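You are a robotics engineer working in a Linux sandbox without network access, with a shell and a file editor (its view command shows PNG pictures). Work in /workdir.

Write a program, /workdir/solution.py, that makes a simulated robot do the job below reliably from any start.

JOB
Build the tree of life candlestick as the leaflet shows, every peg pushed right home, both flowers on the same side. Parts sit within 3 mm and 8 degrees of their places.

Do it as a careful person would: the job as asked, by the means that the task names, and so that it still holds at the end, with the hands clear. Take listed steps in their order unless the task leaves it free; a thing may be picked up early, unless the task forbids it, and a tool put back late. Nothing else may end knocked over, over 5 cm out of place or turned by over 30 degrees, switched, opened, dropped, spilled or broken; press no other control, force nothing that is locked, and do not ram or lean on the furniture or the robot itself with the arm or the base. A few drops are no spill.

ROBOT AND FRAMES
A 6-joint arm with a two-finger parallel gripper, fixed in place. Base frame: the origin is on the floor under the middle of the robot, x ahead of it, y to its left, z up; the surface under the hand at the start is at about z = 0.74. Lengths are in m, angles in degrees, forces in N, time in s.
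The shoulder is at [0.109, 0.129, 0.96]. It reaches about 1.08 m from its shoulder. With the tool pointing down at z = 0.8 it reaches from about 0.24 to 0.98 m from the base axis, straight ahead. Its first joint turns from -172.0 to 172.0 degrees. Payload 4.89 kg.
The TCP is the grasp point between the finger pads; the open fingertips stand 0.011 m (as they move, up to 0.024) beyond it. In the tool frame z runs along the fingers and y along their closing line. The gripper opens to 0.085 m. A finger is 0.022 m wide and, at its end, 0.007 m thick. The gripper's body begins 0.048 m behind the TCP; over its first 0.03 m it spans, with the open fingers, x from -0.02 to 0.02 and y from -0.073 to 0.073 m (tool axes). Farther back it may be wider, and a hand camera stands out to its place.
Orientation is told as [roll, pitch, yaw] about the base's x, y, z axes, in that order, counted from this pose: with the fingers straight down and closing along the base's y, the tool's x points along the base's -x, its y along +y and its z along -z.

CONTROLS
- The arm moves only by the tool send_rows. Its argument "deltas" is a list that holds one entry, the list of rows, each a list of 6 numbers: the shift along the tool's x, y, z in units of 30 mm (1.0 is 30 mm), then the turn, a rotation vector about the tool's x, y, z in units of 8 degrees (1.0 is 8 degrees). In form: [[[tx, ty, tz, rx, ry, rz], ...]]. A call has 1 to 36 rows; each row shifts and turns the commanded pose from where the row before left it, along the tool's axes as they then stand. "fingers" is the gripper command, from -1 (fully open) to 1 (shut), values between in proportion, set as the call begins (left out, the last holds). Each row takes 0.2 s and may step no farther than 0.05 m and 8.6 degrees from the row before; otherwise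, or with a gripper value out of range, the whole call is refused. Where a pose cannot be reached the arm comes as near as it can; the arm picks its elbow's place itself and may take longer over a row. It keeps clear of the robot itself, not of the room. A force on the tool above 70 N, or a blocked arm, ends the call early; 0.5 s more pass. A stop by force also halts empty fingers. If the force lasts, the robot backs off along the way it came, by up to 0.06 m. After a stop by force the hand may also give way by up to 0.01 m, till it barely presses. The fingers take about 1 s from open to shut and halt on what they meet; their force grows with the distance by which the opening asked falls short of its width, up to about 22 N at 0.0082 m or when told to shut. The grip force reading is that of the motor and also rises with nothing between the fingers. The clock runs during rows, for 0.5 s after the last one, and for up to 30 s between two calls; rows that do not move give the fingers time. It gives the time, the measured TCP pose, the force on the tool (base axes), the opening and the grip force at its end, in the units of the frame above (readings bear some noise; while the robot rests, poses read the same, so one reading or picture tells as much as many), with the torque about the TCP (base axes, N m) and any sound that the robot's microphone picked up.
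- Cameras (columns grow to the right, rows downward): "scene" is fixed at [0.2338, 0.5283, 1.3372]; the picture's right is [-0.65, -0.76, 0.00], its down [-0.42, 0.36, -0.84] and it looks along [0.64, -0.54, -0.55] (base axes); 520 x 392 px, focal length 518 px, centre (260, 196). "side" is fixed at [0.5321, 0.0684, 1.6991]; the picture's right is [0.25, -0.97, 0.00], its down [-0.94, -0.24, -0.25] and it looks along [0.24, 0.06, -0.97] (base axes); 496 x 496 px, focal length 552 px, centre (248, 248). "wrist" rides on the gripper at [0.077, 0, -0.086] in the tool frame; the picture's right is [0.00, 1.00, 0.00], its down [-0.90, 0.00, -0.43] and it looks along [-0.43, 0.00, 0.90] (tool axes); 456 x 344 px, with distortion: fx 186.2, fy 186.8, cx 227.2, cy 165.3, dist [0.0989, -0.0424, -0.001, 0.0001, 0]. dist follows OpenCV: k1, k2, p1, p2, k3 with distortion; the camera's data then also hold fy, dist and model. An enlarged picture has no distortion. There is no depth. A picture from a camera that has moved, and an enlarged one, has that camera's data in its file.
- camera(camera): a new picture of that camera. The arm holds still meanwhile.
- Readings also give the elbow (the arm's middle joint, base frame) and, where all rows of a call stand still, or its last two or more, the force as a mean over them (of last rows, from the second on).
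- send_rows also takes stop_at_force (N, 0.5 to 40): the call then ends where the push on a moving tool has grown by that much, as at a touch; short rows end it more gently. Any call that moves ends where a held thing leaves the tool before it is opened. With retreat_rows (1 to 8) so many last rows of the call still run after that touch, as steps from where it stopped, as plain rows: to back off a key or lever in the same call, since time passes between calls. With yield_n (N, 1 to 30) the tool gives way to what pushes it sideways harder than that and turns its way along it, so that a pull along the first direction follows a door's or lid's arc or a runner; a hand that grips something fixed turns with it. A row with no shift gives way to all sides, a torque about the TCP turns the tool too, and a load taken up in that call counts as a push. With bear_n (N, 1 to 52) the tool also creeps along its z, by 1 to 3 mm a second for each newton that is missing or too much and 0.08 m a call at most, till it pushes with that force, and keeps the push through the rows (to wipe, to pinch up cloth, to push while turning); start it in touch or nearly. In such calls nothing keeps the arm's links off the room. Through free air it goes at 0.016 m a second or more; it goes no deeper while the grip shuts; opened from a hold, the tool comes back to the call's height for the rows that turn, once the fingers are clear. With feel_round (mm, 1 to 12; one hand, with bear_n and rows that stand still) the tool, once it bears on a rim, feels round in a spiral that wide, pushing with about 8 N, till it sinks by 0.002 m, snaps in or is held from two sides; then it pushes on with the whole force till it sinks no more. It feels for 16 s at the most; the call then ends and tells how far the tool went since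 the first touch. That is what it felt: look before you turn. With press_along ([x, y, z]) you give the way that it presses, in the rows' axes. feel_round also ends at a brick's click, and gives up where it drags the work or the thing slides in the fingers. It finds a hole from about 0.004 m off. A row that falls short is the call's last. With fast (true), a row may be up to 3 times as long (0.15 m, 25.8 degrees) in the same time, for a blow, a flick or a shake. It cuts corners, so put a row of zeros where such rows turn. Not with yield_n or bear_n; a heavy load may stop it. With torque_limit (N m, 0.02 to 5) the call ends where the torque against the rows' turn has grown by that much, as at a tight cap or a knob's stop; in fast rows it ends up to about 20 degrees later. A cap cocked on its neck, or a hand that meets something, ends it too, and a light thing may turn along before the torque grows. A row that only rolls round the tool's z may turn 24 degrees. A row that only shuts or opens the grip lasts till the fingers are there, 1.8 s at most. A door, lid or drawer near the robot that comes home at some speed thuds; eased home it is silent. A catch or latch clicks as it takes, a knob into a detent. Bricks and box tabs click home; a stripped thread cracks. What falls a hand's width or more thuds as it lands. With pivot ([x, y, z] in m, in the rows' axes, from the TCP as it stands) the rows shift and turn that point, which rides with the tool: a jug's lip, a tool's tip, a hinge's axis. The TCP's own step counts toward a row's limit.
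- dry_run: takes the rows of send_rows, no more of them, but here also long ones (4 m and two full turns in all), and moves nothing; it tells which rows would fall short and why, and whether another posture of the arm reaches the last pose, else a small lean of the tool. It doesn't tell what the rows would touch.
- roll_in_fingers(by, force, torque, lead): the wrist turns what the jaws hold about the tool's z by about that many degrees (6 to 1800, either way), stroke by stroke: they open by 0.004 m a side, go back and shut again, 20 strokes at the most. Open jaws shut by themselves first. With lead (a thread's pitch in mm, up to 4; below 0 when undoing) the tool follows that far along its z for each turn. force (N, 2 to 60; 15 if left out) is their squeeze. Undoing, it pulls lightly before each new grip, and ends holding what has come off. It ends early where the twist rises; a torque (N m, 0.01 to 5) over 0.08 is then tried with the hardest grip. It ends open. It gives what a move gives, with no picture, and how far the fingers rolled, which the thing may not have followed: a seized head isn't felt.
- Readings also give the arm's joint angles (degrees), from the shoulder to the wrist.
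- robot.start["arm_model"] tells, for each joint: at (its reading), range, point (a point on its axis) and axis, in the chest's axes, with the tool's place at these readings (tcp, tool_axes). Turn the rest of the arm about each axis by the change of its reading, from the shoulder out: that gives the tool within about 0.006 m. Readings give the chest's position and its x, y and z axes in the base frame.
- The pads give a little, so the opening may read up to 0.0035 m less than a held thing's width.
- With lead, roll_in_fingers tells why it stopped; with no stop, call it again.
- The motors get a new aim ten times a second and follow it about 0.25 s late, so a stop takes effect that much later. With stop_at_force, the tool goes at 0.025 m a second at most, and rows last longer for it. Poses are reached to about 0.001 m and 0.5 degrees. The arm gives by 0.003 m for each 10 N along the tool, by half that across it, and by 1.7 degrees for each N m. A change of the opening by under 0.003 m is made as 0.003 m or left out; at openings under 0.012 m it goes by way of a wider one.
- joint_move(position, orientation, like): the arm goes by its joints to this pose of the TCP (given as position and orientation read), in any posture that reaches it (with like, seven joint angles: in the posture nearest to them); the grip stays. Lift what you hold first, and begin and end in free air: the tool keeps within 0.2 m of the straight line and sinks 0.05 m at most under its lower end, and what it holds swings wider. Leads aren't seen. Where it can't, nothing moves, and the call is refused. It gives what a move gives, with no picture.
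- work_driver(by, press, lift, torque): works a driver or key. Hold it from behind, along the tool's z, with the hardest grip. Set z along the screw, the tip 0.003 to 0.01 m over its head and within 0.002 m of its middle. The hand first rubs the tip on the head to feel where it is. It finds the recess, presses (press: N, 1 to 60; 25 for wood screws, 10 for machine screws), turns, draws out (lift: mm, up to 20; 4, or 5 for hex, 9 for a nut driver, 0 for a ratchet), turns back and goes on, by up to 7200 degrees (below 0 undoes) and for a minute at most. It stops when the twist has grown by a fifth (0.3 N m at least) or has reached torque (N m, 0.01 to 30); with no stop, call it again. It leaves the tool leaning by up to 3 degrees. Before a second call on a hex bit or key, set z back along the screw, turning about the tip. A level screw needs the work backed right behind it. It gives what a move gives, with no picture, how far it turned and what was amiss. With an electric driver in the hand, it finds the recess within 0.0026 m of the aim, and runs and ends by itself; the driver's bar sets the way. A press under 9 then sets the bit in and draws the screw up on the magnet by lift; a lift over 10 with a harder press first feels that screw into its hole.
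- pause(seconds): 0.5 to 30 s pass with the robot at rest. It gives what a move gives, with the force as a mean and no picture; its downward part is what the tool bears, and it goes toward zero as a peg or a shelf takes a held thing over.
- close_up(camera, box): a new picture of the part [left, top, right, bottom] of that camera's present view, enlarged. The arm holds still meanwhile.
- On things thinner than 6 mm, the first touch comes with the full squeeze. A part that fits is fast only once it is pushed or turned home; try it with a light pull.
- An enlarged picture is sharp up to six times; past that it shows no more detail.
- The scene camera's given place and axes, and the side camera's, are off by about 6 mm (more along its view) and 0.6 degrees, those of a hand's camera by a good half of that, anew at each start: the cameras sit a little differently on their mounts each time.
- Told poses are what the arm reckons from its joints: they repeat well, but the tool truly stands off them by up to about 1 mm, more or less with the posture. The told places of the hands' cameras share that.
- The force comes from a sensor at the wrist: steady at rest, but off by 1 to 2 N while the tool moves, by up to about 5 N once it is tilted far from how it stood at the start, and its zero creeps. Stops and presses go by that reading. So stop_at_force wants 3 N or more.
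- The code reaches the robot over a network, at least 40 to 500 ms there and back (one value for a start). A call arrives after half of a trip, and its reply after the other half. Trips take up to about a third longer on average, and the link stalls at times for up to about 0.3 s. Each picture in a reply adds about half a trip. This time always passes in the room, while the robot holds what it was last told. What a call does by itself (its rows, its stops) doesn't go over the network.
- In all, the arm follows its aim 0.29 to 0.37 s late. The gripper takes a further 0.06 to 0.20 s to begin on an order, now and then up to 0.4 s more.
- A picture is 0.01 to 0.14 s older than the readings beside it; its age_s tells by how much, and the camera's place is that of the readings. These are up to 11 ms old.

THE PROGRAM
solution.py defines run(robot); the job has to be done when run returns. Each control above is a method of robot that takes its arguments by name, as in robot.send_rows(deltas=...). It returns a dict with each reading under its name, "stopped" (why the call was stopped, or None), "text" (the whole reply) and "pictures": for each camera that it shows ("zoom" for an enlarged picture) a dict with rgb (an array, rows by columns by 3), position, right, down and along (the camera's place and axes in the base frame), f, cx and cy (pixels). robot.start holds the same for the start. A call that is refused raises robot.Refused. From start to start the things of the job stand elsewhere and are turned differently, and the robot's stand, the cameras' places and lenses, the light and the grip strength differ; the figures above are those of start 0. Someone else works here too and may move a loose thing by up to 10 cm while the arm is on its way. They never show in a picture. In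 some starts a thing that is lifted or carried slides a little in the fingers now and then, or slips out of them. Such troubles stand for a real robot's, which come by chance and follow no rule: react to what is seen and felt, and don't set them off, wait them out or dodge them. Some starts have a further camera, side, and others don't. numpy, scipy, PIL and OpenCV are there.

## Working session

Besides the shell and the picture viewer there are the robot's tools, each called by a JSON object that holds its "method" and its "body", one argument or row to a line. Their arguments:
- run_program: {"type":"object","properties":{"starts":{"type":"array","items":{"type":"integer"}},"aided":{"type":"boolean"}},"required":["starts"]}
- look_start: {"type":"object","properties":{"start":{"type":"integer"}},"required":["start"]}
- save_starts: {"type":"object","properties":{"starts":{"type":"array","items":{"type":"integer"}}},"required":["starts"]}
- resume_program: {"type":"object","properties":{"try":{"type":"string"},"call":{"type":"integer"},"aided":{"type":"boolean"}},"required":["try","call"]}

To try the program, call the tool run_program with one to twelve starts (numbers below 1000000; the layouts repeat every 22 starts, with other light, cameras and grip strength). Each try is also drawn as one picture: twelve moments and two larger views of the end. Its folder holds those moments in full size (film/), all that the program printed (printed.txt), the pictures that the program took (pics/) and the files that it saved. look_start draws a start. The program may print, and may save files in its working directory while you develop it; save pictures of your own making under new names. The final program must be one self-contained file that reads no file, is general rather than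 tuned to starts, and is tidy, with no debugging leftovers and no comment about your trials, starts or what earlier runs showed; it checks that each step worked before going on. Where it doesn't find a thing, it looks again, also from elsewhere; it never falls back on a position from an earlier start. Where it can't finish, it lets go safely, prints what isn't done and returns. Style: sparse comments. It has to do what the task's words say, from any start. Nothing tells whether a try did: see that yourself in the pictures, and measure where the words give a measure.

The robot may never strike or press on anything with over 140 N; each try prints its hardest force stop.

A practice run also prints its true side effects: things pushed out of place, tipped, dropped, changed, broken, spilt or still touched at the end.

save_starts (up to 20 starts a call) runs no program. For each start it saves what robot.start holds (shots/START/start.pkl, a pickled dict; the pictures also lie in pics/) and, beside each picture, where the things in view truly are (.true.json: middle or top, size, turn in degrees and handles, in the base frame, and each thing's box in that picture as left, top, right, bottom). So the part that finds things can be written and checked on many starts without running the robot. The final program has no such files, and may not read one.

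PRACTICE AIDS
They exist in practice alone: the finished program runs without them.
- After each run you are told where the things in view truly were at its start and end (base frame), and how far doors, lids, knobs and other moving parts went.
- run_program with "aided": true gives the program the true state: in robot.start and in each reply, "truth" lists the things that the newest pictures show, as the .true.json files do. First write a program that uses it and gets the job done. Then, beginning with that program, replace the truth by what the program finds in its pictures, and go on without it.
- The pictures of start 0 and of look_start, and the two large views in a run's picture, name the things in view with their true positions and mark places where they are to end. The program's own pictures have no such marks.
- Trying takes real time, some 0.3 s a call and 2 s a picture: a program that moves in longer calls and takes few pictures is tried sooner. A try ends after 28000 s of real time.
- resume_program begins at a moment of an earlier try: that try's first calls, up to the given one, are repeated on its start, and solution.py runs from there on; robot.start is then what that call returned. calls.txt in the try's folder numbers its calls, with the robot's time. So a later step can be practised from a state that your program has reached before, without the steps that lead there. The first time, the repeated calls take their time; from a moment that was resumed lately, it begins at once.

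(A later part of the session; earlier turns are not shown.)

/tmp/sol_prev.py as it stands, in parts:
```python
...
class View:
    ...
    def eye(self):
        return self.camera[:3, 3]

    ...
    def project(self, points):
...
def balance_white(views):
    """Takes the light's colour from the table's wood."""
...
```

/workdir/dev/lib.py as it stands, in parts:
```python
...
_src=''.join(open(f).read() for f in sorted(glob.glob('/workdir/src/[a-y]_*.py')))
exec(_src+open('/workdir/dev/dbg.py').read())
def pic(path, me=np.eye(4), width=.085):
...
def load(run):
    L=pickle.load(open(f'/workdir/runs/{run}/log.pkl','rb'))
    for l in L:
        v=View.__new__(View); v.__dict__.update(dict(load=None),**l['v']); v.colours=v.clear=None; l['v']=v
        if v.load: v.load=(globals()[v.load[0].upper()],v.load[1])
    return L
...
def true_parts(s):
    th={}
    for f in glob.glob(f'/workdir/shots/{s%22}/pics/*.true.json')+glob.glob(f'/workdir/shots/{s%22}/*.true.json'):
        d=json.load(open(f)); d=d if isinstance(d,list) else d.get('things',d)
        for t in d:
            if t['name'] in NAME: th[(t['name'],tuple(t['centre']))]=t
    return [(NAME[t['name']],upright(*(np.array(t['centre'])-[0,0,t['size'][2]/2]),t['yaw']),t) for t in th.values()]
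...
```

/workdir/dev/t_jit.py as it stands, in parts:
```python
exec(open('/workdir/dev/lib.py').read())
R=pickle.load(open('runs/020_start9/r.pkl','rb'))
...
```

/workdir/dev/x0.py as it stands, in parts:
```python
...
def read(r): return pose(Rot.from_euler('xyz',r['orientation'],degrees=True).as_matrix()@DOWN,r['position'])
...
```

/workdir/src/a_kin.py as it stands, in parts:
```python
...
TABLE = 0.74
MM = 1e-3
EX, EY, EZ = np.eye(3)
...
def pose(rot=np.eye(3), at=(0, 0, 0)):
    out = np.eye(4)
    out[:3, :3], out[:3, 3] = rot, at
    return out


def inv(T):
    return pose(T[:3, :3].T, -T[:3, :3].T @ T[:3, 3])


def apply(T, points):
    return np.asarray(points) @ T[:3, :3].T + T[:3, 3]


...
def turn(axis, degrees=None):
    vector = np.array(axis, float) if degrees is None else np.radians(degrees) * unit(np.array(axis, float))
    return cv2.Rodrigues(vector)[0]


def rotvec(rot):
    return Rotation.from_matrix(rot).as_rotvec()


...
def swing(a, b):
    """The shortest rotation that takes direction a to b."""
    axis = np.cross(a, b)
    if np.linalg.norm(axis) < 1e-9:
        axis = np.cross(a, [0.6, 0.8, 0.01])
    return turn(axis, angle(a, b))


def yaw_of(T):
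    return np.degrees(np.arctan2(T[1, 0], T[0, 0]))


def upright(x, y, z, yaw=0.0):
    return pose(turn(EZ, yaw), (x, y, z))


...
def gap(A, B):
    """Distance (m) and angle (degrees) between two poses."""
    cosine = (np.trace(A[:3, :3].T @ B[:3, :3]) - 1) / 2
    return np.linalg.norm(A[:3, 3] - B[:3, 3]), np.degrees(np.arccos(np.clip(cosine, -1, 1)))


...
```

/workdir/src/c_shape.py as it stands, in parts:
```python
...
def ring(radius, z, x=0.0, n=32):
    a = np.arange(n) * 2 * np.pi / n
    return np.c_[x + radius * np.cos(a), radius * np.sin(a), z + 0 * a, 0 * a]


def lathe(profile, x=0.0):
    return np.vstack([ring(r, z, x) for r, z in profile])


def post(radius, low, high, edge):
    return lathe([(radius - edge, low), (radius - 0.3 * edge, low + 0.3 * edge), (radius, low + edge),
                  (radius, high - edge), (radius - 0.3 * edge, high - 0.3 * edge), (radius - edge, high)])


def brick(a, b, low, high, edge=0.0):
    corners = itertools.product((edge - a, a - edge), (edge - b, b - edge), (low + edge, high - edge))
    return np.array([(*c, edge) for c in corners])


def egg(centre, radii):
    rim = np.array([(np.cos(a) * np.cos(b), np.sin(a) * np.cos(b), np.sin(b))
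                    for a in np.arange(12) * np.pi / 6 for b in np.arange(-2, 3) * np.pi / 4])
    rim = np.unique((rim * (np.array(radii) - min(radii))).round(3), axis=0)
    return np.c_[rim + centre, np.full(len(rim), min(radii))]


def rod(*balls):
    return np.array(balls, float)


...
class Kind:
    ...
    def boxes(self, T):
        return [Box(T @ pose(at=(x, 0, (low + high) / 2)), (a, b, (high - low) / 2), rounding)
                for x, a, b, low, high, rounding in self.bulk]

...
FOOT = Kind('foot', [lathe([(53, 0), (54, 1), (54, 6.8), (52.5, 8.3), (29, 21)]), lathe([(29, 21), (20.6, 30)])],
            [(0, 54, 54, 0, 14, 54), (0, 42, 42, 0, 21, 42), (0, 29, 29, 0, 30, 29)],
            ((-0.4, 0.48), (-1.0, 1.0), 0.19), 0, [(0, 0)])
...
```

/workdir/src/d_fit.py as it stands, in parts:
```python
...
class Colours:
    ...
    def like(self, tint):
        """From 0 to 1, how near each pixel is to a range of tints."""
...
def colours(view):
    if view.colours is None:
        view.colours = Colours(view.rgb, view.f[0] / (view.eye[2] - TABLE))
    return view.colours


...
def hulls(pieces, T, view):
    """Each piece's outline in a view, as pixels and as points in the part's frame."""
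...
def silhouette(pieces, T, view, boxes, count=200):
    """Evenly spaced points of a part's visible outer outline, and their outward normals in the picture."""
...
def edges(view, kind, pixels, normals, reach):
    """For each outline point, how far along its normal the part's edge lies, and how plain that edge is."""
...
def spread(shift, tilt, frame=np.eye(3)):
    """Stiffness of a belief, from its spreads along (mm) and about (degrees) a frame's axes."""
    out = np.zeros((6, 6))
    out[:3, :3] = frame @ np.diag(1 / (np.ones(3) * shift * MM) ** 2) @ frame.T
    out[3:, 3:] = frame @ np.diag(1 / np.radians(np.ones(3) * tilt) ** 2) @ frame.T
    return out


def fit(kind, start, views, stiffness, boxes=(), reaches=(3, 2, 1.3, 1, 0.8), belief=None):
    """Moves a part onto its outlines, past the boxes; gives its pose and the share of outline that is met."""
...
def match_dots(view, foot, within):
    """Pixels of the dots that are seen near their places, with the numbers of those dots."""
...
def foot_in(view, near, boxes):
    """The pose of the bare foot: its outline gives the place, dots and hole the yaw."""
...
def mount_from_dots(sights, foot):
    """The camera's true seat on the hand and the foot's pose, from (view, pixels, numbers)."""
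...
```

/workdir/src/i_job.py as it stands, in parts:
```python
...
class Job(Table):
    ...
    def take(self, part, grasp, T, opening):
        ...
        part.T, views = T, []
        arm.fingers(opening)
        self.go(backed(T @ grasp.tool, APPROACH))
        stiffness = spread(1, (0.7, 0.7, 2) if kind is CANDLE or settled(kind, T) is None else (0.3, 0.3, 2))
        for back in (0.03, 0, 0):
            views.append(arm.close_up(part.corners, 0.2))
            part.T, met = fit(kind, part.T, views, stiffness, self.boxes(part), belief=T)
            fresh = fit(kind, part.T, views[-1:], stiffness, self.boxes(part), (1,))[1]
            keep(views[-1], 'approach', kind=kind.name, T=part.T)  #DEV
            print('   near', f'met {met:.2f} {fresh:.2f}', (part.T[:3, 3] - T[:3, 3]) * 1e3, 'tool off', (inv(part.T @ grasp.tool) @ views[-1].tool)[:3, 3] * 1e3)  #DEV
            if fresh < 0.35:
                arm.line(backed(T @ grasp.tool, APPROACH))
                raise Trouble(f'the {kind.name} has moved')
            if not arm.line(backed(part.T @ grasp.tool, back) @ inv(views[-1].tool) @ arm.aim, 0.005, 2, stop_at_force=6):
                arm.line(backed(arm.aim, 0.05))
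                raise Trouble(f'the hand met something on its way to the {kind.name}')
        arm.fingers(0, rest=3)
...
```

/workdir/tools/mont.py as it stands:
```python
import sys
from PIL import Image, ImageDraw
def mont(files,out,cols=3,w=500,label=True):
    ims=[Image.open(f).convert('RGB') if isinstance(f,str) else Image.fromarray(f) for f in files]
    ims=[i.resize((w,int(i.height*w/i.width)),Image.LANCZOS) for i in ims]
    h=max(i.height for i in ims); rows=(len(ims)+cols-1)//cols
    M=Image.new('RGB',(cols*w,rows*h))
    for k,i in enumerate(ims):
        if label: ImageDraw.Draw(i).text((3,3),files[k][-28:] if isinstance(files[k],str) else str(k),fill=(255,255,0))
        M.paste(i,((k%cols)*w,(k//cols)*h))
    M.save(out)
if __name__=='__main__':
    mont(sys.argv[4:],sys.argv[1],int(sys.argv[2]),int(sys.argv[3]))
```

View /workdir/view/a.png

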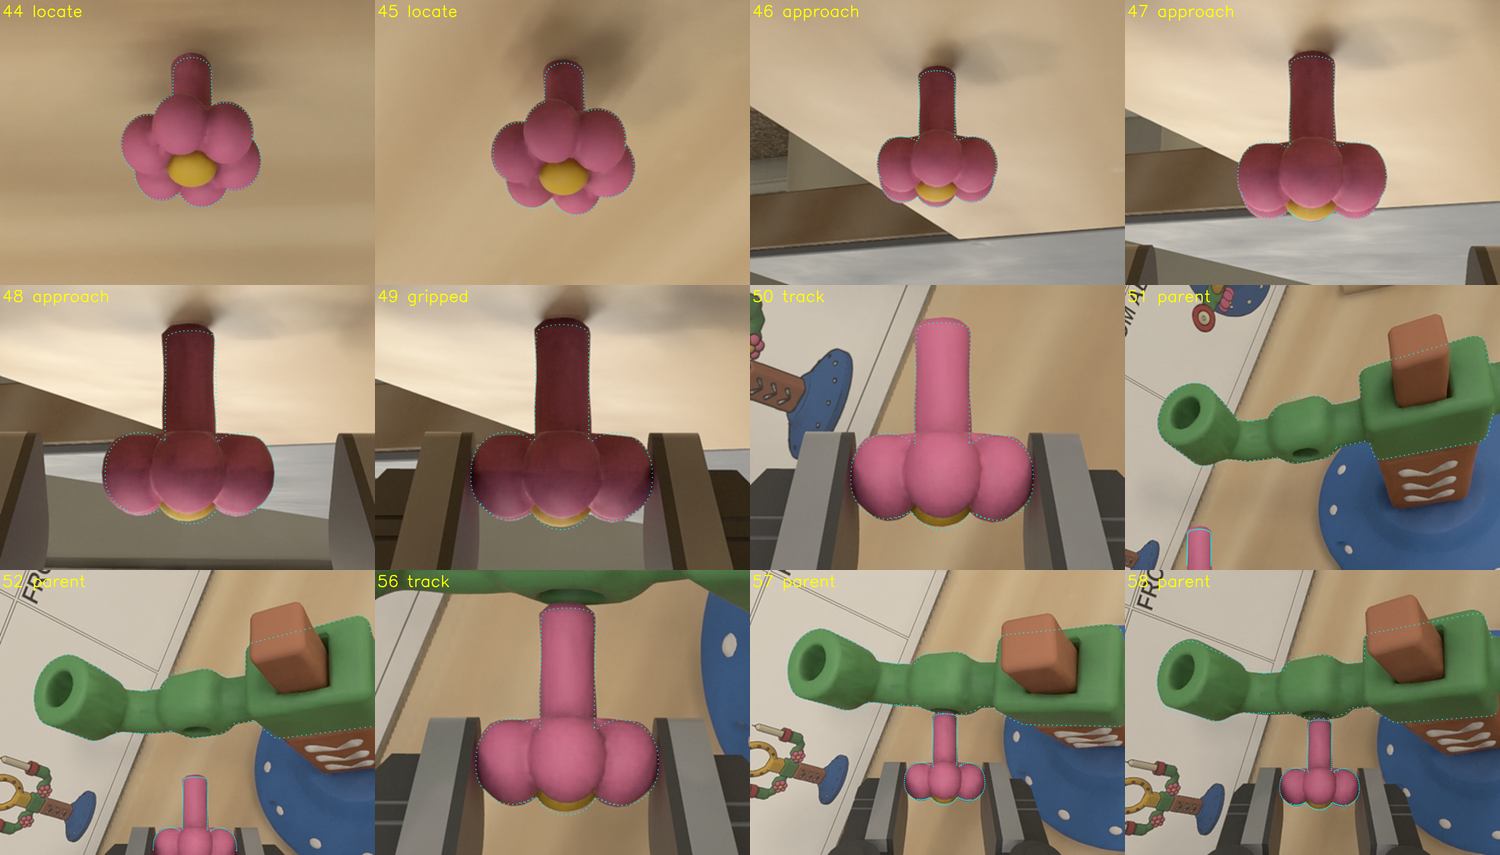

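```bash
cd /workdir && cat > dev/shapes2.py <<'E'
def trunk_shape(p): return [brick(p['a0'],p['b0'],0,20,p['e0']),brick(p['a1'],p['b1'],p['z1'],p['z2'],p['e']),brick(p['a2'],p['a2'],70,p['z3'],p['e2'])]
def bough_shape(p):
    out=[brick(p['a'],p['b'],0,p['h'],p['e'])]
    for s in (-1,1):
        boss=post(p['rb'],-p['wb'],p['wb'],edge=p['eb'])[:,[0,2,1,3]]+[s*p['xb'],0,p['zb'],0]
        out+=[boss,rod((s*12,0,p['z0'],p['ra']),(s*36,0,p['za'],p['ra'])),rod((s*36,0,p['za'],p['ra']),(s*p['x2'],0,p['z2'],p['r2'])),rod((s*p['x2'],0,p['z2'],p['r2']),(s*p['x3'],0,p['z3'],p['r3'])),
              lathe([(p['r4'],p['z4']),(p['rc'],p['zc']),(p['rd'],p['top']-p['et']),(p['rd']-.3*p['et'],p['top']-.3*p['et']),(p['rd']-p['et'],p['top'])],s*p['xc'])]
    return out
def wreath_shape(p):
    c=ring(p['R'],0,n=24)[:,[0,2,1,3]]+[0,0,p['zc'],p['r']]
    return [brick(p['a'],p['b'],0,p['h'],p['e']),post(p['rt'],p['z1'],p['top'],edge=p['et'])]+[c[[k-1,k]] for k in range(24)]
def flower_shape(p):
    return [post(p['r'],0,20,edge=p['e']),rod((0,0,p['zc'],p['rc']))]+[egg(c[:3],(p['rp'],p['rp'],p['hp'])) for c in ring(p['R'],p['z'],n=6)]
def socket_shape(p): return [post(p['r'],0,14,edge=p['e']),lathe([(p['r1'],p['z1']),(p['R']-.3*p['eb'],p['z2']-.7*p['eb']),(p['R'],p['z2']),(p['R'],p['top']-p['et']),(p['R']-.3*p['et'],p['top']-.3*p['et']),(p['R']-p['et'],p['top'])])]
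def candle_shape(p): return [lathe([(p['r']-p['e'],0),(p['r'],p['e']),(p['r'],p['z1']),(p['r2'],p['z2'])])]
def bird_shape(p): return [post(p['r'],0,10,edge=p['e']),post(p['rc'],p['z1'],p['z1']+6,edge=1.2),egg((p['xb'],0,p['zb']),(p['a'],p['b'],p['c'])),rod((p['xh'],0,p['zh'],p['rh'])),rod((p['xh']+2,0,p['zb']+2,p['rn']),(p['xh'],0,p['zh']-2,p['rn']-1)),rod((p['x1'],0,p['zt1'],p['r1']),(p['x2'],0,p['zt2'],p['r2']))]
PAR=dict(
 trunk=dict(a0=9.9,b0=7,e0=1,a1=15,b1=9.9,z1=16.1,z2=75.9,e=3.8,a2=5.85,z3=122.2,e2=1.2),
 bough=dict(a=15.9,b=11.1,h=24.1,e=2.5,rb=11.4,wb=8.6,eb=4.4,xb=36.1,zb=12.9,z0=11.3,za=11.3,ra=7,x2=55.3,z2=14.7,r2=7,x3=65.8,z3=22.5,r3=7,r4=5.8,z4=19.2,xc=65.9,rc=10.8,rd=10.8,zc=23.2,top=43.2,et=1.8),
 wreath=dict(R=32.1,zc=51.4,r=6,a=11.9,b=11,h=23.9,e=2.5,rt=8.6,z1=77.9,top=94,et=1.5),
 flower=dict(r=3.8,e=.8,zc=23.5,rc=4.5,R=8.1,z=21.4,rp=4.8,hp=5.5),
 socket=dict(r=4.9,e=.8,r1=7.6,z1=9,R=12.9,eb=1.5,z2=14.5,top=26,et=1.4),
 candle=dict(r=6.5,e=.4,z1=54.3,r2=1.6,z2=60.5),
 bird=dict(r=4,e=.8,rc=7,z1=8.1,xb=-.2,zb=19.1,a=13.7,b=7.3,c=8.8,xh=-10,zh=29.8,rh=5.9,rn=5.5,x1=9.2,zt1=21.7,r1=3.8,x2=18.9,zt2=28.5,r2=2.5))
E
cat > dev/refine.py <<'E'
exec(open('/workdir/dev/lib.py').read()+open('/workdir/dev/shapes2.py').read())
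name=sys.argv[1]; kind=globals()[name.upper()]; runs=sys.argv[2:]
EP=[]  # episodes: list of (views, frames, T): pose in frame (identity or tool)
for run in runs:
    L=load(run); balance_white([l['v'] for l in L if l['tag']=='pan'][:4]); cur=None; n=0
    for i,l in enumerate(L):
        if l.get('kind')!=name: cur=None; continue
        key={'locate':'t','approach':'t','gripped':'g','track':'h','parent':'p'}.get(l['tag'])
        if key is None or key=='g' or l['T'] is None: cur=None; continue
        if cur is None or cur['key']!=key: cur=dict(key=key,V=[],run=run,i=i); EP.append(cur)
        if key=='p' and cur['V'] and gap(cur['T'],l['T'])[0]>1e-9: continue
        v=l['v']; colours(v).like(kind.tint)
        if key=='h' and cur['V']: continue
        cur['V'].append(v); cur['T']=l['T']
    for l in L:
        if not any(l['v'] is v for e in EP for v in e['V']): l['v'].rgb=None
EP=[e for e in EP if e['key']=='h' or len(e['V'])>1]
H=[e for e in EP if e['key']=='h']; EP=[e for e in EP if e['key']!='h']+H[::max(1,len(H)//12)]
print(len(EP),'episodes',''.join(e['key'] for e in EP))
keys=list(PAR[name]); x0=np.array([PAR[name][k] for k in keys],float); x=x0.copy(); fn=globals()[name+'_shape']
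def shape(x): return [q*MM for q in fn(dict(zip(keys,x)))]
def others(v): return [] if v.load is None or v.load[0] is kind else v.load[0].boxes(v.tool@v.load[1])
for it,reach in enumerate([2,1.5,1,1,.8,.8]):
    S=shape(x); D=[shape(x+.1*e) for e in np.eye(len(x))]
    A=np.eye(len(x))*1.; b=-(x-x0)*1.; back=[]; res=[]; dr=[]
    for e in EP:
        T=e['T']; c=apply(T,kind.middle); J=[];K=[];r=[];W=[]
        for v in e['V']:
            P,N=silhouette(S,T,v,others(v),300)
            if name=='candle' and e['key']=='t': ok=P[:,2]>.7605;P,N=P[ok],N[ok]
            if len(P)<8: continue
            px=v.project(P); slope=np.stack([((v.project(P+1e-4*u)-px)*N).sum(1) for u in np.eye(3)],1)/1e-4; sc=np.median(np.linalg.norm(slope,axis=1))
            o,plain=edges(v,kind,px,N,max(reach*MM*sc,1.5))
            def sup(S): return np.array([(h@N.T).max(0) for h,_ in hulls(S,T,v)])
            s0=sup(S); k=np.abs(s0-(px*N).sum(1)).argmin(0); n=np.arange(len(k))
            K.append(np.array([(sup(d)[k,n]-s0[k,n])/.1/sc*1e3 for d in D]).T)
            J.append(np.c_[slope/sc,np.cross(P-c,slope)/sc*1e3*np.pi/180]); r.append(o/sc*1e3); W.append((plain>.45)*min(1,60/len(P))/.04); dr.append((v,px,N,o,plain))
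        if not J: back.append(None); continue
        J,K,r,W=np.vstack(J),np.vstack(K),np.concatenate(r),np.concatenate(W); res.append(r[W>0]); W=W/(1+(r/(.4*reach))**2)
        pr=np.array([.1,.1,.1,.3,.3,.1]); d=np.zeros(6)
        if e['key']=='t' and abs(T[2,2])>.995:
            pr[3:5]=30; d[3:5]=np.degrees(rotvec(swing(EZ*np.sign(T[2,2]),T[:3,2])))[:2]
        M=np.linalg.inv(J.T@(J*W[:,None])+np.diag(pr)); B=J.T@(K*W[:,None]); g=J.T@(W*r)-pr*d
        A+=K.T@(K*W[:,None])-B.T@M@B; b+=K.T@(W*r)-B.T@M@g; back.append((M,B,g,c))
    dx=np.linalg.solve(A,b); x+=dx
    for e,k in zip(EP,back):
        if k: M,B,g,c=k; m=M@(g-B@dx); e['T']=pose(turn(np.radians(m[3:])),c+m[:3]*MM)@pose(at=-c)@e['T']
    res=np.concatenate(res); print(it,'mad',np.median(abs(res)).round(3),'rms',res.std().round(3))
print({k:round(float(q),2) for k,q in zip(keys,x)}); print('sd',np.sqrt(np.diag(np.linalg.inv(A))).round(2))
print('z',[(e['key'],round(e['T'][2,3]*1e3,1)) for e in EP if e['key']!='h'])
out=[]
for v,px,N,o,sc in dr[::max(1,len(dr)//12)][:12]:
    lo,hi=px.min(0)-10,px.max(0)+10;c=(lo+hi)/2;z=440/(hi-lo).max()
    A=np.array([[z,0,228-c[0]*z],[0,z,228-c[1]*z]]);im=cv2.warpAffine((255*(v.rgb/255.)**.7).astype(np.uint8),A,(456,456),flags=cv2.INTER_CUBIC)
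    for q,s in zip(px,sc): cv2.circle(im,tuple(((A[:,:2]@q+A[:,2])*16).round().astype(int).tolist()),12,(0,255,255) if s>.45 else (255,0,255),-1,cv2.LINE_AA,4)
    out.append(im)
mont(out,f'/workdir/view/{name}.png',4,380,False)
E
R="017_start8 022_start0 022_start1 022_start3"; (time python3 dev/refine.py flower $R) 2>&1 | tail -15; python3 dev/refine.py socket 022_start3
```

```text
20 episodes ttttttthhhhhhhhhhhhh
0 mad 0.482 rms 0.67
1 mad 0.151 rms 0.363
2 mad 0.122 rms 0.262
3 mad 0.115 rms 0.253
4 mad 0.11 rms 0.231
5 mad 0.107 rms 0.23
{'r': 3.74, 'e': 1.22, 'zc': 23.17, 'rc': 3.98, 'R': 8.08, 'z': 21.73, 'rp': 4.9, 'hp': 5.38}
sd [0.01 0.11 0.69 0.66 0.02 0.06 0.03 0.01]
z [('t', np.float64(738.1)), ('t', np.float64(738.3)), ('t', np.float64(741.3)), ('t', np.float64(739.0)), ('t', np.float64(739.3)), ('t', np.float64(738.6)), ('t', np.float64(738.7))]

real	0m8.456s
user	0m6.456s
sys	0m1.329s
51 episodes tttttttttttttttttttttttttttttttttttttthhhhhhhhhhhhh
0 mad 0.191 rms 0.411
1 mad 0.159 rms 0.322
2 mad 0.149 rms 0.279
3 mad 0.145 rms 0.277
4 mad 0.136 rms 0.255
5 mad 0.136 rms 0.253
{'r': 5.05, 'e': 1.21, 'r1': 9.45, 'z1': 10.13, 'R': 12.7, 'eb': -0.91, 'z2': 14.35, 'top': 27.89, 'et': 3.77}
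sd [0.02 0.09 0.04 0.03 0.01 0.03 0.05 0.07 0.07]
z [('t', np.float64(739.1)), ('t', np.float64(738.9)), ('t', np.float64(764.7)), ('t', np.float64(764.6)), ('t', np.float64(764.8)), ('t', np.float64(764.8)), ('t', np.float64(764.8)), ('t', np.float64(764.7)), ('t', np.float64(764.6)), ('t', np.float64(764.7)), ('t', np.float64(764.9)), ('t', np.float64(765.2)), ('t', np.float64(764.9)), ('t', np.float64(764.8)), ('t', np.float64(764.9)), ('t', np.float64(764.8)), ('t', np.float64(765.0)), ('t', np.float64(764.8)), ('t', np.float64(764.8)), ('t', np.float64(765.0)), ('t', np.float64(765.0)), ('t', np.float64(764.9)), ('t', np.float64(764.9)), ('t', np.float64(764.8)), ('t', np.float64(765.0)), ('t', np.float64(764.9)), ('t', np.float64(764.7)), ('t', np.float64(764.9)), ('t', np.float64(764.7)), ('t', np.float64(764.8)), ('t', np.float64(764.8)), ('t', np.float64(764.7)), ('t', np.float64(764.8)), ('t', np.float64(765.1)), ('t', np.float64(764.5)), ('t', np.float64(764.5)), ('t', np.float64(764.7)), ('t', np.float64(764.9))]
```

View /workdir/view/socket.png

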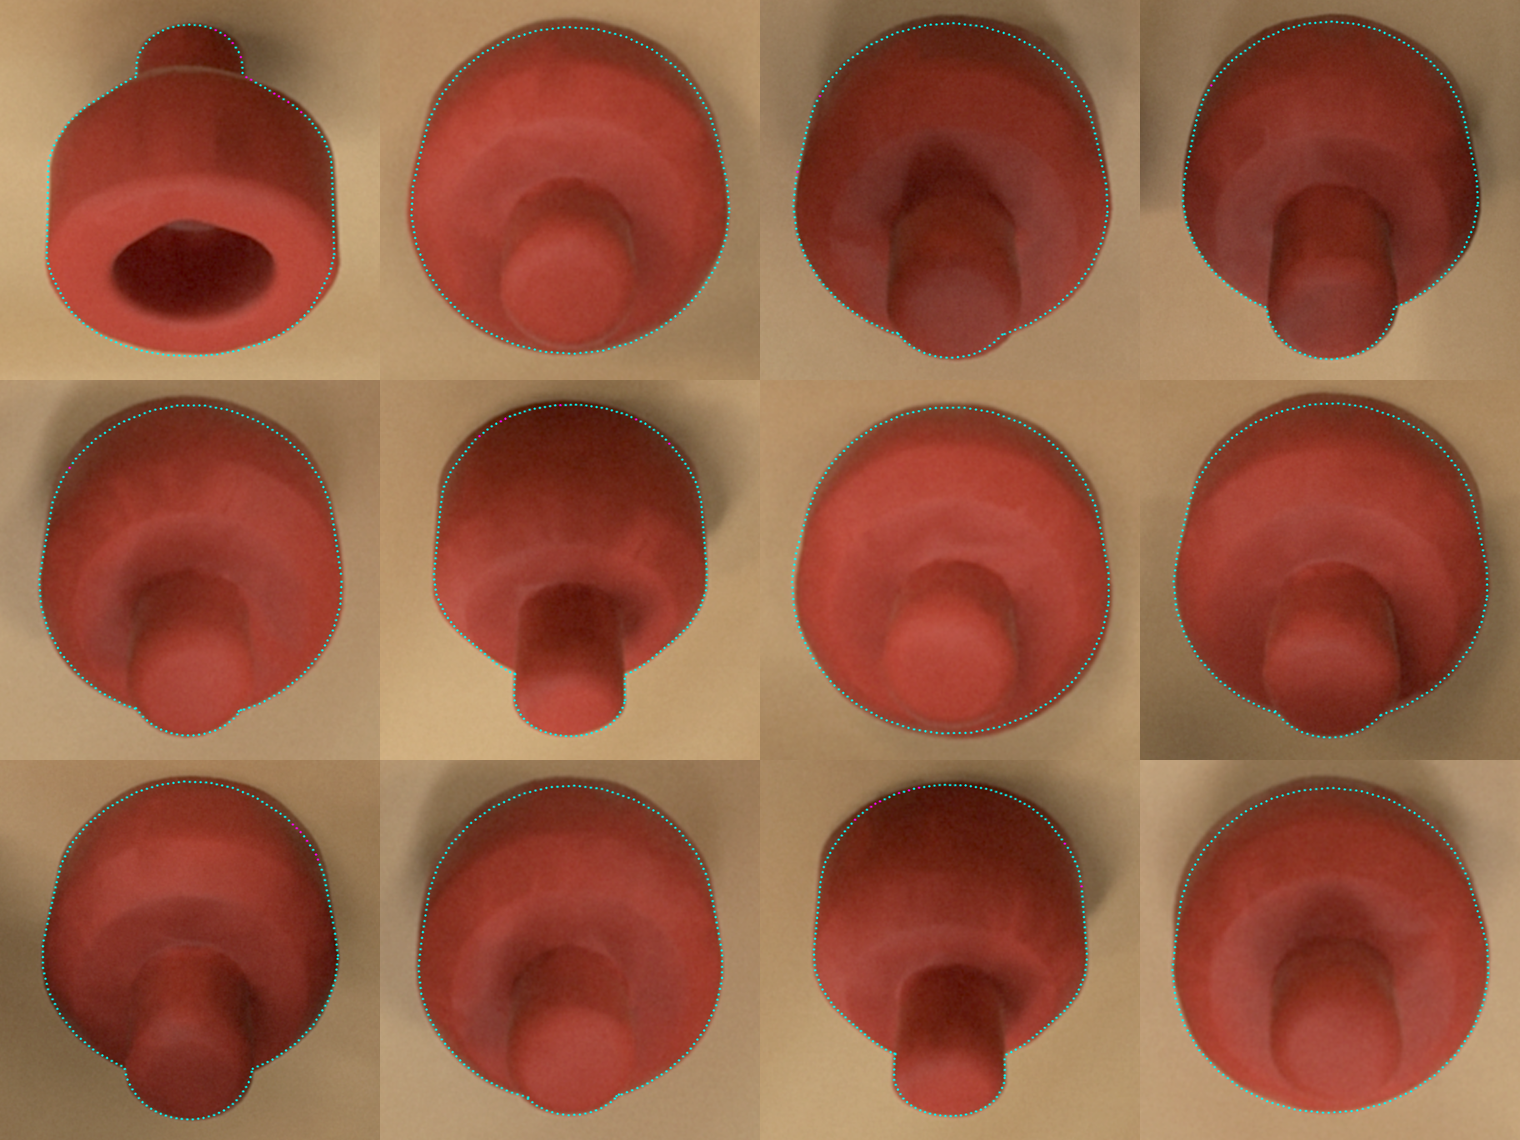

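```bash
cd /workdir && python3 - <<'E'
exec(open('/workdir/dev/lib.py').read())
for k,T,t in true_parts(0): print(t['name'],t['centre'],t['size'],[x for x in t if x not in('name','centre','size','yaw','box')])
E
python3 - <<'E'
s=open('/workdir/dev/refine.py').read()
s=s.replace("A=np.eye(len(x))*1.; b=-(x-x0)*1.;","PR=np.array([400. if k in FIXED.get(name,()) else 25. if k[0]=='e' else 1. for k in keys]); A=np.diag(PR); b=-(x-x0)*PR;")
s=s.replace("        M=np.linalg.inv","            lv=min((739.6,761.6,748.6),key=lambda z:abs(z-T[2,3]*1e3))\n            if T[2,2]>0 and abs(lv-T[2,3]*1e3)<2.5: pr[2]=6; d[2]=T[2,3]*1e3-lv\n        M=np.linalg.inv")
s=s.replace("EP=[e for e in EP if e['key']=='h' or len(e['V'])>1]","EP=[e for e in EP if e['key']=='h' or len(e['V'])>1]\nU=[e for e in EP if e['key']=='t' and e['T'][2,2]<-.9]; EP=[e for e in EP if not any(e is u for u in U[3:])]")
s=s.replace("round(e['T'][2,3]*1e3,1))","float(round(e['T'][2,3]*1e3,1)))")
open('/workdir/dev/refine.py','w').write(s)
open('/workdir/dev/shapes2.py','a').write("FIXED=dict(socket=('top',),flower=('zc','rc'))\n")
E
R="017_start8 022_start0 022_start1 022_start3"; for k in flower socket trunk bough wreath; do python3 dev/refine.py $k $R | tail -4; done
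```

```text
candlestick foot [0.895, 0.129, 0.755] [0.108, 0.108, 0.03] ['tilt', 'foot_top_z']
clay trunk [0.518, 0.148, 0.802] [0.03, 0.02, 0.124] ['tilt', 'foot_top_z']
clay bough [0.656, 0.247, 0.784] [0.154, 0.022, 0.044] ['tilt', 'foot_top_z']
clay wreath [0.727, 0.24, 0.809] [0.076, 0.022, 0.095] ['tilt', 'foot_top_z']
clay bird [0.712, 0.066, 0.758] [0.039, 0.016, 0.037] ['tilt', 'foot_top_z']
candle socket [0.74, -0.085, 0.753] [0.026, 0.026, 0.027] ['tilt', 'foot_top_z']
candle [0.98, 0.063, 0.78] [0.013, 0.013, 0.062] ['tilt', 'foot_top_z']
clay flower [0.85, 0.045, 0.754] [0.026, 0.026, 0.028] ['tilt', 'foot_top_z']
candle socket [0.765, -0.014, 0.753] [0.026, 0.026, 0.027] ['tilt', 'foot_top_z']
candle [1.02, 0.03, 0.78] [0.013, 0.013, 0.062] ['tilt', 'foot_top_z']
clay flower [0.786, -0.127, 0.754] [0.026, 0.026, 0.028] ['tilt', 'foot_top_z']
5 mad 0.11 rms 0.234
{'r': 3.74, 'e': 1.3, 'zc': 23.33, 'rc': 4.31, 'R': 8.09, 'z': 21.84, 'rp': 4.89, 'hp': 5.38}
sd [0.01 0.09 0.04 0.04 0.02 0.05 0.03 0.01]
z [('t', 738.0), ('t', 738.2), ('t', 741.3), ('t', 738.9), ('t', 739.2), ('t', 738.5), ('t', 738.6)]
5 mad 0.154 rms 0.273
{'r': 5.06, 'e': 0.62, 'r1': 9.15, 'z1': 9.39, 'R': 12.8, 'eb': 1.25, 'z2': 14.28, 'top': 26.05, 'et': 1.82}
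sd [0.03 0.12 0.09 0.12 0.01 0.15 0.08 0.05 0.1 ]
z [('t', 739.6), ('t', 739.3), ('t', 764.3), ('t', 764.2), ('t', 764.4)]
5 mad 0.108 rms 0.2
{'a0': 9.97, 'b0': 6.76, 'e0': 1.36, 'a1': 14.93, 'b1': 9.95, 'z1': 16.81, 'z2': 76.53, 'e': 3.99, 'a2': 5.86, 'z3': 122.67, 'e2': 1.63}
sd [0.07 0.04 0.14 0.02 0.01 0.15 0.13 0.06 0.01 0.12 0.05]
z [('t', 738.4), ('p', 751.4), ('t', 752.0), ('t', 739.2), ('p', 751.7), ('t', 739.5), ('p', 751.7), ('t', 738.8), ('p', 751.3), ('p', 752.1), ('p', 752.0), ('p', 752.1), ('p', 752.0), ('p', 752.1)]
5 mad 0.149 rms 0.274
{'a': 15.83, 'b': 10.92, 'h': 25.58, 'e': 2.95, 'rb': 11.89, 'wb': 8.63, 'eb': 5.55, 'xb': 35.97, 'zb': 13.87, 'z0': 11.83, 'za': 12.43, 'ra': 6.88, 'x2': 54.5, 'z2': 15.6, 'r2': 6.97, 'x3': 66.77, 'z3': 22.94, 'r3': 6.68, 'r4': 6.13, 'z4': 19.38, 'xc': 65.85, 'rc': 10.81, 'rd': 10.96, 'zc': 25.77, 'top': 43.48, 'et': 1.15}
sd [0.03 0.02 0.08 0.08 0.05 0.02 0.1  0.03 0.05 0.1  0.06 0.02 0.09 0.07 0.02 0.18 0.14 0.05 0.07 0.15 0.02 0.02 0.02 0.08 0.09 0.11]
z [('t', 760.8), ('p', 828.5), ('p', 828.1), ('t', 760.9), ('p', 828.7), ('t', 761.6), ('p', 829.6), ('t', 760.8), ('p', 828.6), ('p', 829.0), ('p', 828.4)]
5 mad 0.138 rms 0.285
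{'R': 32.13, 'zc': 52.63, 'r': 6.05, 'a': 11.89, 'b': 10.88, 'h': 24.99, 'e': 2.46, 'rt': 8.71, 'z1': 79.17, 'top': 94.13, 'et': 1.44}
sd [0.02 0.17 0.01 0.05 0.09 0.29 0.16 0.08 0.22 0.23 0.19]
z [('t', 760.7)]
```

```bash
cd /workdir && cat > dev/t_cal.py <<'E'
exec(open('/workdir/dev/lib.py').read().replace("exec(_src+","exec(_src.replace('x[8] / 0.4','x[8] / 5')+"))
for run in ['015_start%d'%s for s in (0,1,2,3,4,5,6,7,9,10)]+['017_start8']:
    L=load(run); P=[l['v'] for l in L if l['tag']=='pan'][:4]; balance_white(P); V=[l['v'] for l in L if l['tag']=='dots']
    if not V: print(run,set(l['tag'] for l in L)); continue
    for v in V: v.camera=v.told
    foot=[T for k,T,t in true_parts(int(run.split('start')[1])) if k is FOOT][0]; first=None; S=[]
    for v in V:
        seen=foot_in(v,foot,[])
        if seen is not None:
            if first is None: first=foot=seen
            seen=seen@upright(0,0,0,30*round((yaw_of(first)-yaw_of(seen))/30)); S.append((v,*match_dots(v,seen,.003)))
    e,F,m=mount_from_dots(S,upright(*foot[:2,3],TABLE,yaw_of(foot)))
    T,met=fit(FOOT,F,V,spread((4,4,4),.05))
    print(run,(e[:3,3]*1e3).round(1),'dots z',round(F[2,3]*1e3+12.8,2),round(m,2),'outline',((T-F)[:3,3]*1e3).round(2),round(T[2,3]*1e3,2),round(met,2))
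E
python3 dev/t_cal.py
```

```text
015_start0 [ 0.8 -0.8  7. ] dots z 753.06 0.13 outline [ 0.04  0.14 -0.6 ] 739.66 0.98
015_start1 [-0.6 -0.6 -0.7] dots z 753.51 0.15 outline [ 0.13  0.14 -0.69] 740.02 0.98
015_start2 [-4.9 -0.3  1.7] dots z 753.89 0.18 outline [ 0.09  0.16 -0.63] 740.46 0.98
015_start3 [0.2 2.4 1. ] dots z 753.31 0.13 outline [-0.09  0.02 -0.5 ] 740.01 0.97
015_start4 [-7.   0.9 -1.2] dots z 753.29 0.16 outline [ 0.04  0.14 -0.5 ] 739.99 0.97
015_start5 [-3.2  1.8  0. ] dots z 753.64 0.15 outline [ 0.16  0.04 -0.49] 740.36 0.94
015_start6 [-2.   2.1 -4. ] dots z 753.28 0.11 outline [ 0.06  0.13 -0.49] 739.99 0.98
015_start7 [0.2 1.6 0.4] dots z 754.56 0.12 outline [-0.03  0.11 -0.65] 741.11 0.99
015_start9 [ 3.5  2.3 -8.3] dots z 753.58 0.12 outline [ 0.08  0.11 -0.42] 740.36 0.97
015_start10 [-0.8 -1.3  1. ] dots z 752.92 0.13 outline [ 0.07  0.14 -0.62] 739.5 0.99
017_start8 [-3.1  1.5 -3.5] dots z 752.69 0.13 outline [ 0.04  0.15 -0.59] 739.3 0.99
```

```bash
cd /workdir && ls -la . src dev && wc -l src/*.py && cat build.sh
```

```text
.:
total 132
drwxr-xr-x 10 agent agent  4096 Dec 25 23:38 .
drwxr-xr-x 22 root  root   4096 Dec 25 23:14 ..
-rwxr-xr-x  1 agent agent    74 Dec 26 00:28 build.sh
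drwxr-xr-x  2 agent agent  4096 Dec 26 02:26 dev
drwxr-xr-x  2 agent agent  4096 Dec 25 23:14 pics
drwxr-xr-x 45 agent agent  4096 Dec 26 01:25 runs
drwxr-xr-x 42 agent agent  4096 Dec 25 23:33 shots
-rw-r--r--  1 agent agent 89242 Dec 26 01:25 solution.py
drwxr-xr-x  2 agent agent  4096 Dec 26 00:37 src
drwxr-xr-x  3 agent agent  4096 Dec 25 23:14 start0
drwxr-xr-x  2 agent agent  4096 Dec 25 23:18 tools
drwxr-xr-x  2 agent agent  4096 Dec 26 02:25 view

dev:
total 144
drwxr-xr-x  2 agent agent 4096 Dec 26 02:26 .
drwxr-xr-x 10 agent agent 4096 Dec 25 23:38 ..
-rw-r--r--  1 agent agent 2902 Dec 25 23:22 cal0.py
-rw-r--r--  1 agent agent  666 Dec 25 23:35 colour0.py
-rw-r--r--  1 agent agent 1148 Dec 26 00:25 cover.py
-rw-r--r--  1 agent agent 1699 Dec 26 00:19 dbg.py
-rw-r--r--  1 agent agent 1956 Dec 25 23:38 e1.py
-rw-r--r--  1 agent agent  542 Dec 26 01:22 e10.py
-rw-r--r--  1 agent agent 1522 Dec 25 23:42 e2.py
-rw-r--r--  1 agent agent 2291 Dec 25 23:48 e3.py
-rw-r--r--  1 agent agent 2145 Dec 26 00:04 e4.py
-rw-r--r--  1 agent agent  318 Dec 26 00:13 e5.py
-rw-r--r--  1 agent agent  160 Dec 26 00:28 e6.py
-rw-r--r--  1 agent agent  510 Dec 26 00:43 e7.py
-rw-r--r--  1 agent agent  876 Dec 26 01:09 e8.py
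-rw-r--r--  1 agent agent  559 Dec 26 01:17 e9.py
-rw-r--r--  1 agent agent 3523 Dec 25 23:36 fitshape.py
-rw-r--r--  1 agent agent  621 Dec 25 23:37 holes.py
-rw-r--r--  1 agent agent  264 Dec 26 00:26 leaf.py
-rw-r--r--  1 agent agent 2108 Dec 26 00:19 lib.py
-rw-r--r--  1 agent agent 3887 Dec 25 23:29 meas.py
-rw-r--r--  1 agent agent 4358 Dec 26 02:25 refine.py
-rw-r--r--  1 agent agent  946 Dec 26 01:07 see.py
-rw-r--r--  1 agent agent 2515 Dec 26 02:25 shapes2.py
-rw-r--r--  1 agent agent 2369 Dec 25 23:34 shapes_param.py
-rw-r--r--  1 agent agent 1154 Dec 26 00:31 t_bird.py
-rw-r--r--  1 agent agent 1008 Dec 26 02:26 t_cal.py
-rw-r--r--  1 agent agent  789 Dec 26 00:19 t_find.py
-rw-r--r--  1 agent agent  505 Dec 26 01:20 t_jit.py
-rw-r--r--  1 agent agent  471 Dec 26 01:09 t_miss.py
-rw-r--r--  1 agent agent 1219 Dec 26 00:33 t_parts.py
-rw-r--r--  1 agent agent 1160 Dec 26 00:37 t_plan.py
-rw-r--r--  1 agent agent 4543 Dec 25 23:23 x0.py
-rw-r--r--  1 agent agent 3920 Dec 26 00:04 x1.py

src:
total 108
drwxr-xr-x  2 agent agent  4096 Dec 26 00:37 .
drwxr-xr-x 10 agent agent  4096 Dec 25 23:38 ..
-rw-r--r--  1 agent agent 10333 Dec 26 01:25 a_kin.py
-rw-r--r--  1 agent agent  7699 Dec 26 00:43 b_arm.py
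-rw-r--r--  1 agent agent  7200 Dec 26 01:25 c_shape.py
-rw-r--r--  1 agent agent 12381 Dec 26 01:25 d_fit.py
-rw-r--r--  1 agent agent 11564 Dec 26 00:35 e_find.py
-rw-r--r--  1 agent agent  5476 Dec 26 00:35 f_plan.py
-rw-r--r--  1 agent agent  2139 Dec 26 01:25 g_steps.py
-rw-r--r--  1 agent agent 10711 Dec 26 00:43 h_table.py
-rw-r--r--  1 agent agent 19530 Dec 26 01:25 i_job.py
  249 src/a_kin.py
  169 src/b_arm.py
  131 src/c_shape.py
  255 src/d_fit.py
  224 src/e_find.py
  109 src/f_plan.py
   42 src/g_steps.py
  212 src/h_table.py
  374 src/i_job.py
 1765 total
#!/bin/bash
cd /workdir; cat src/[a-y]_*.py dev/dbg.py "$@" > solution.py
```

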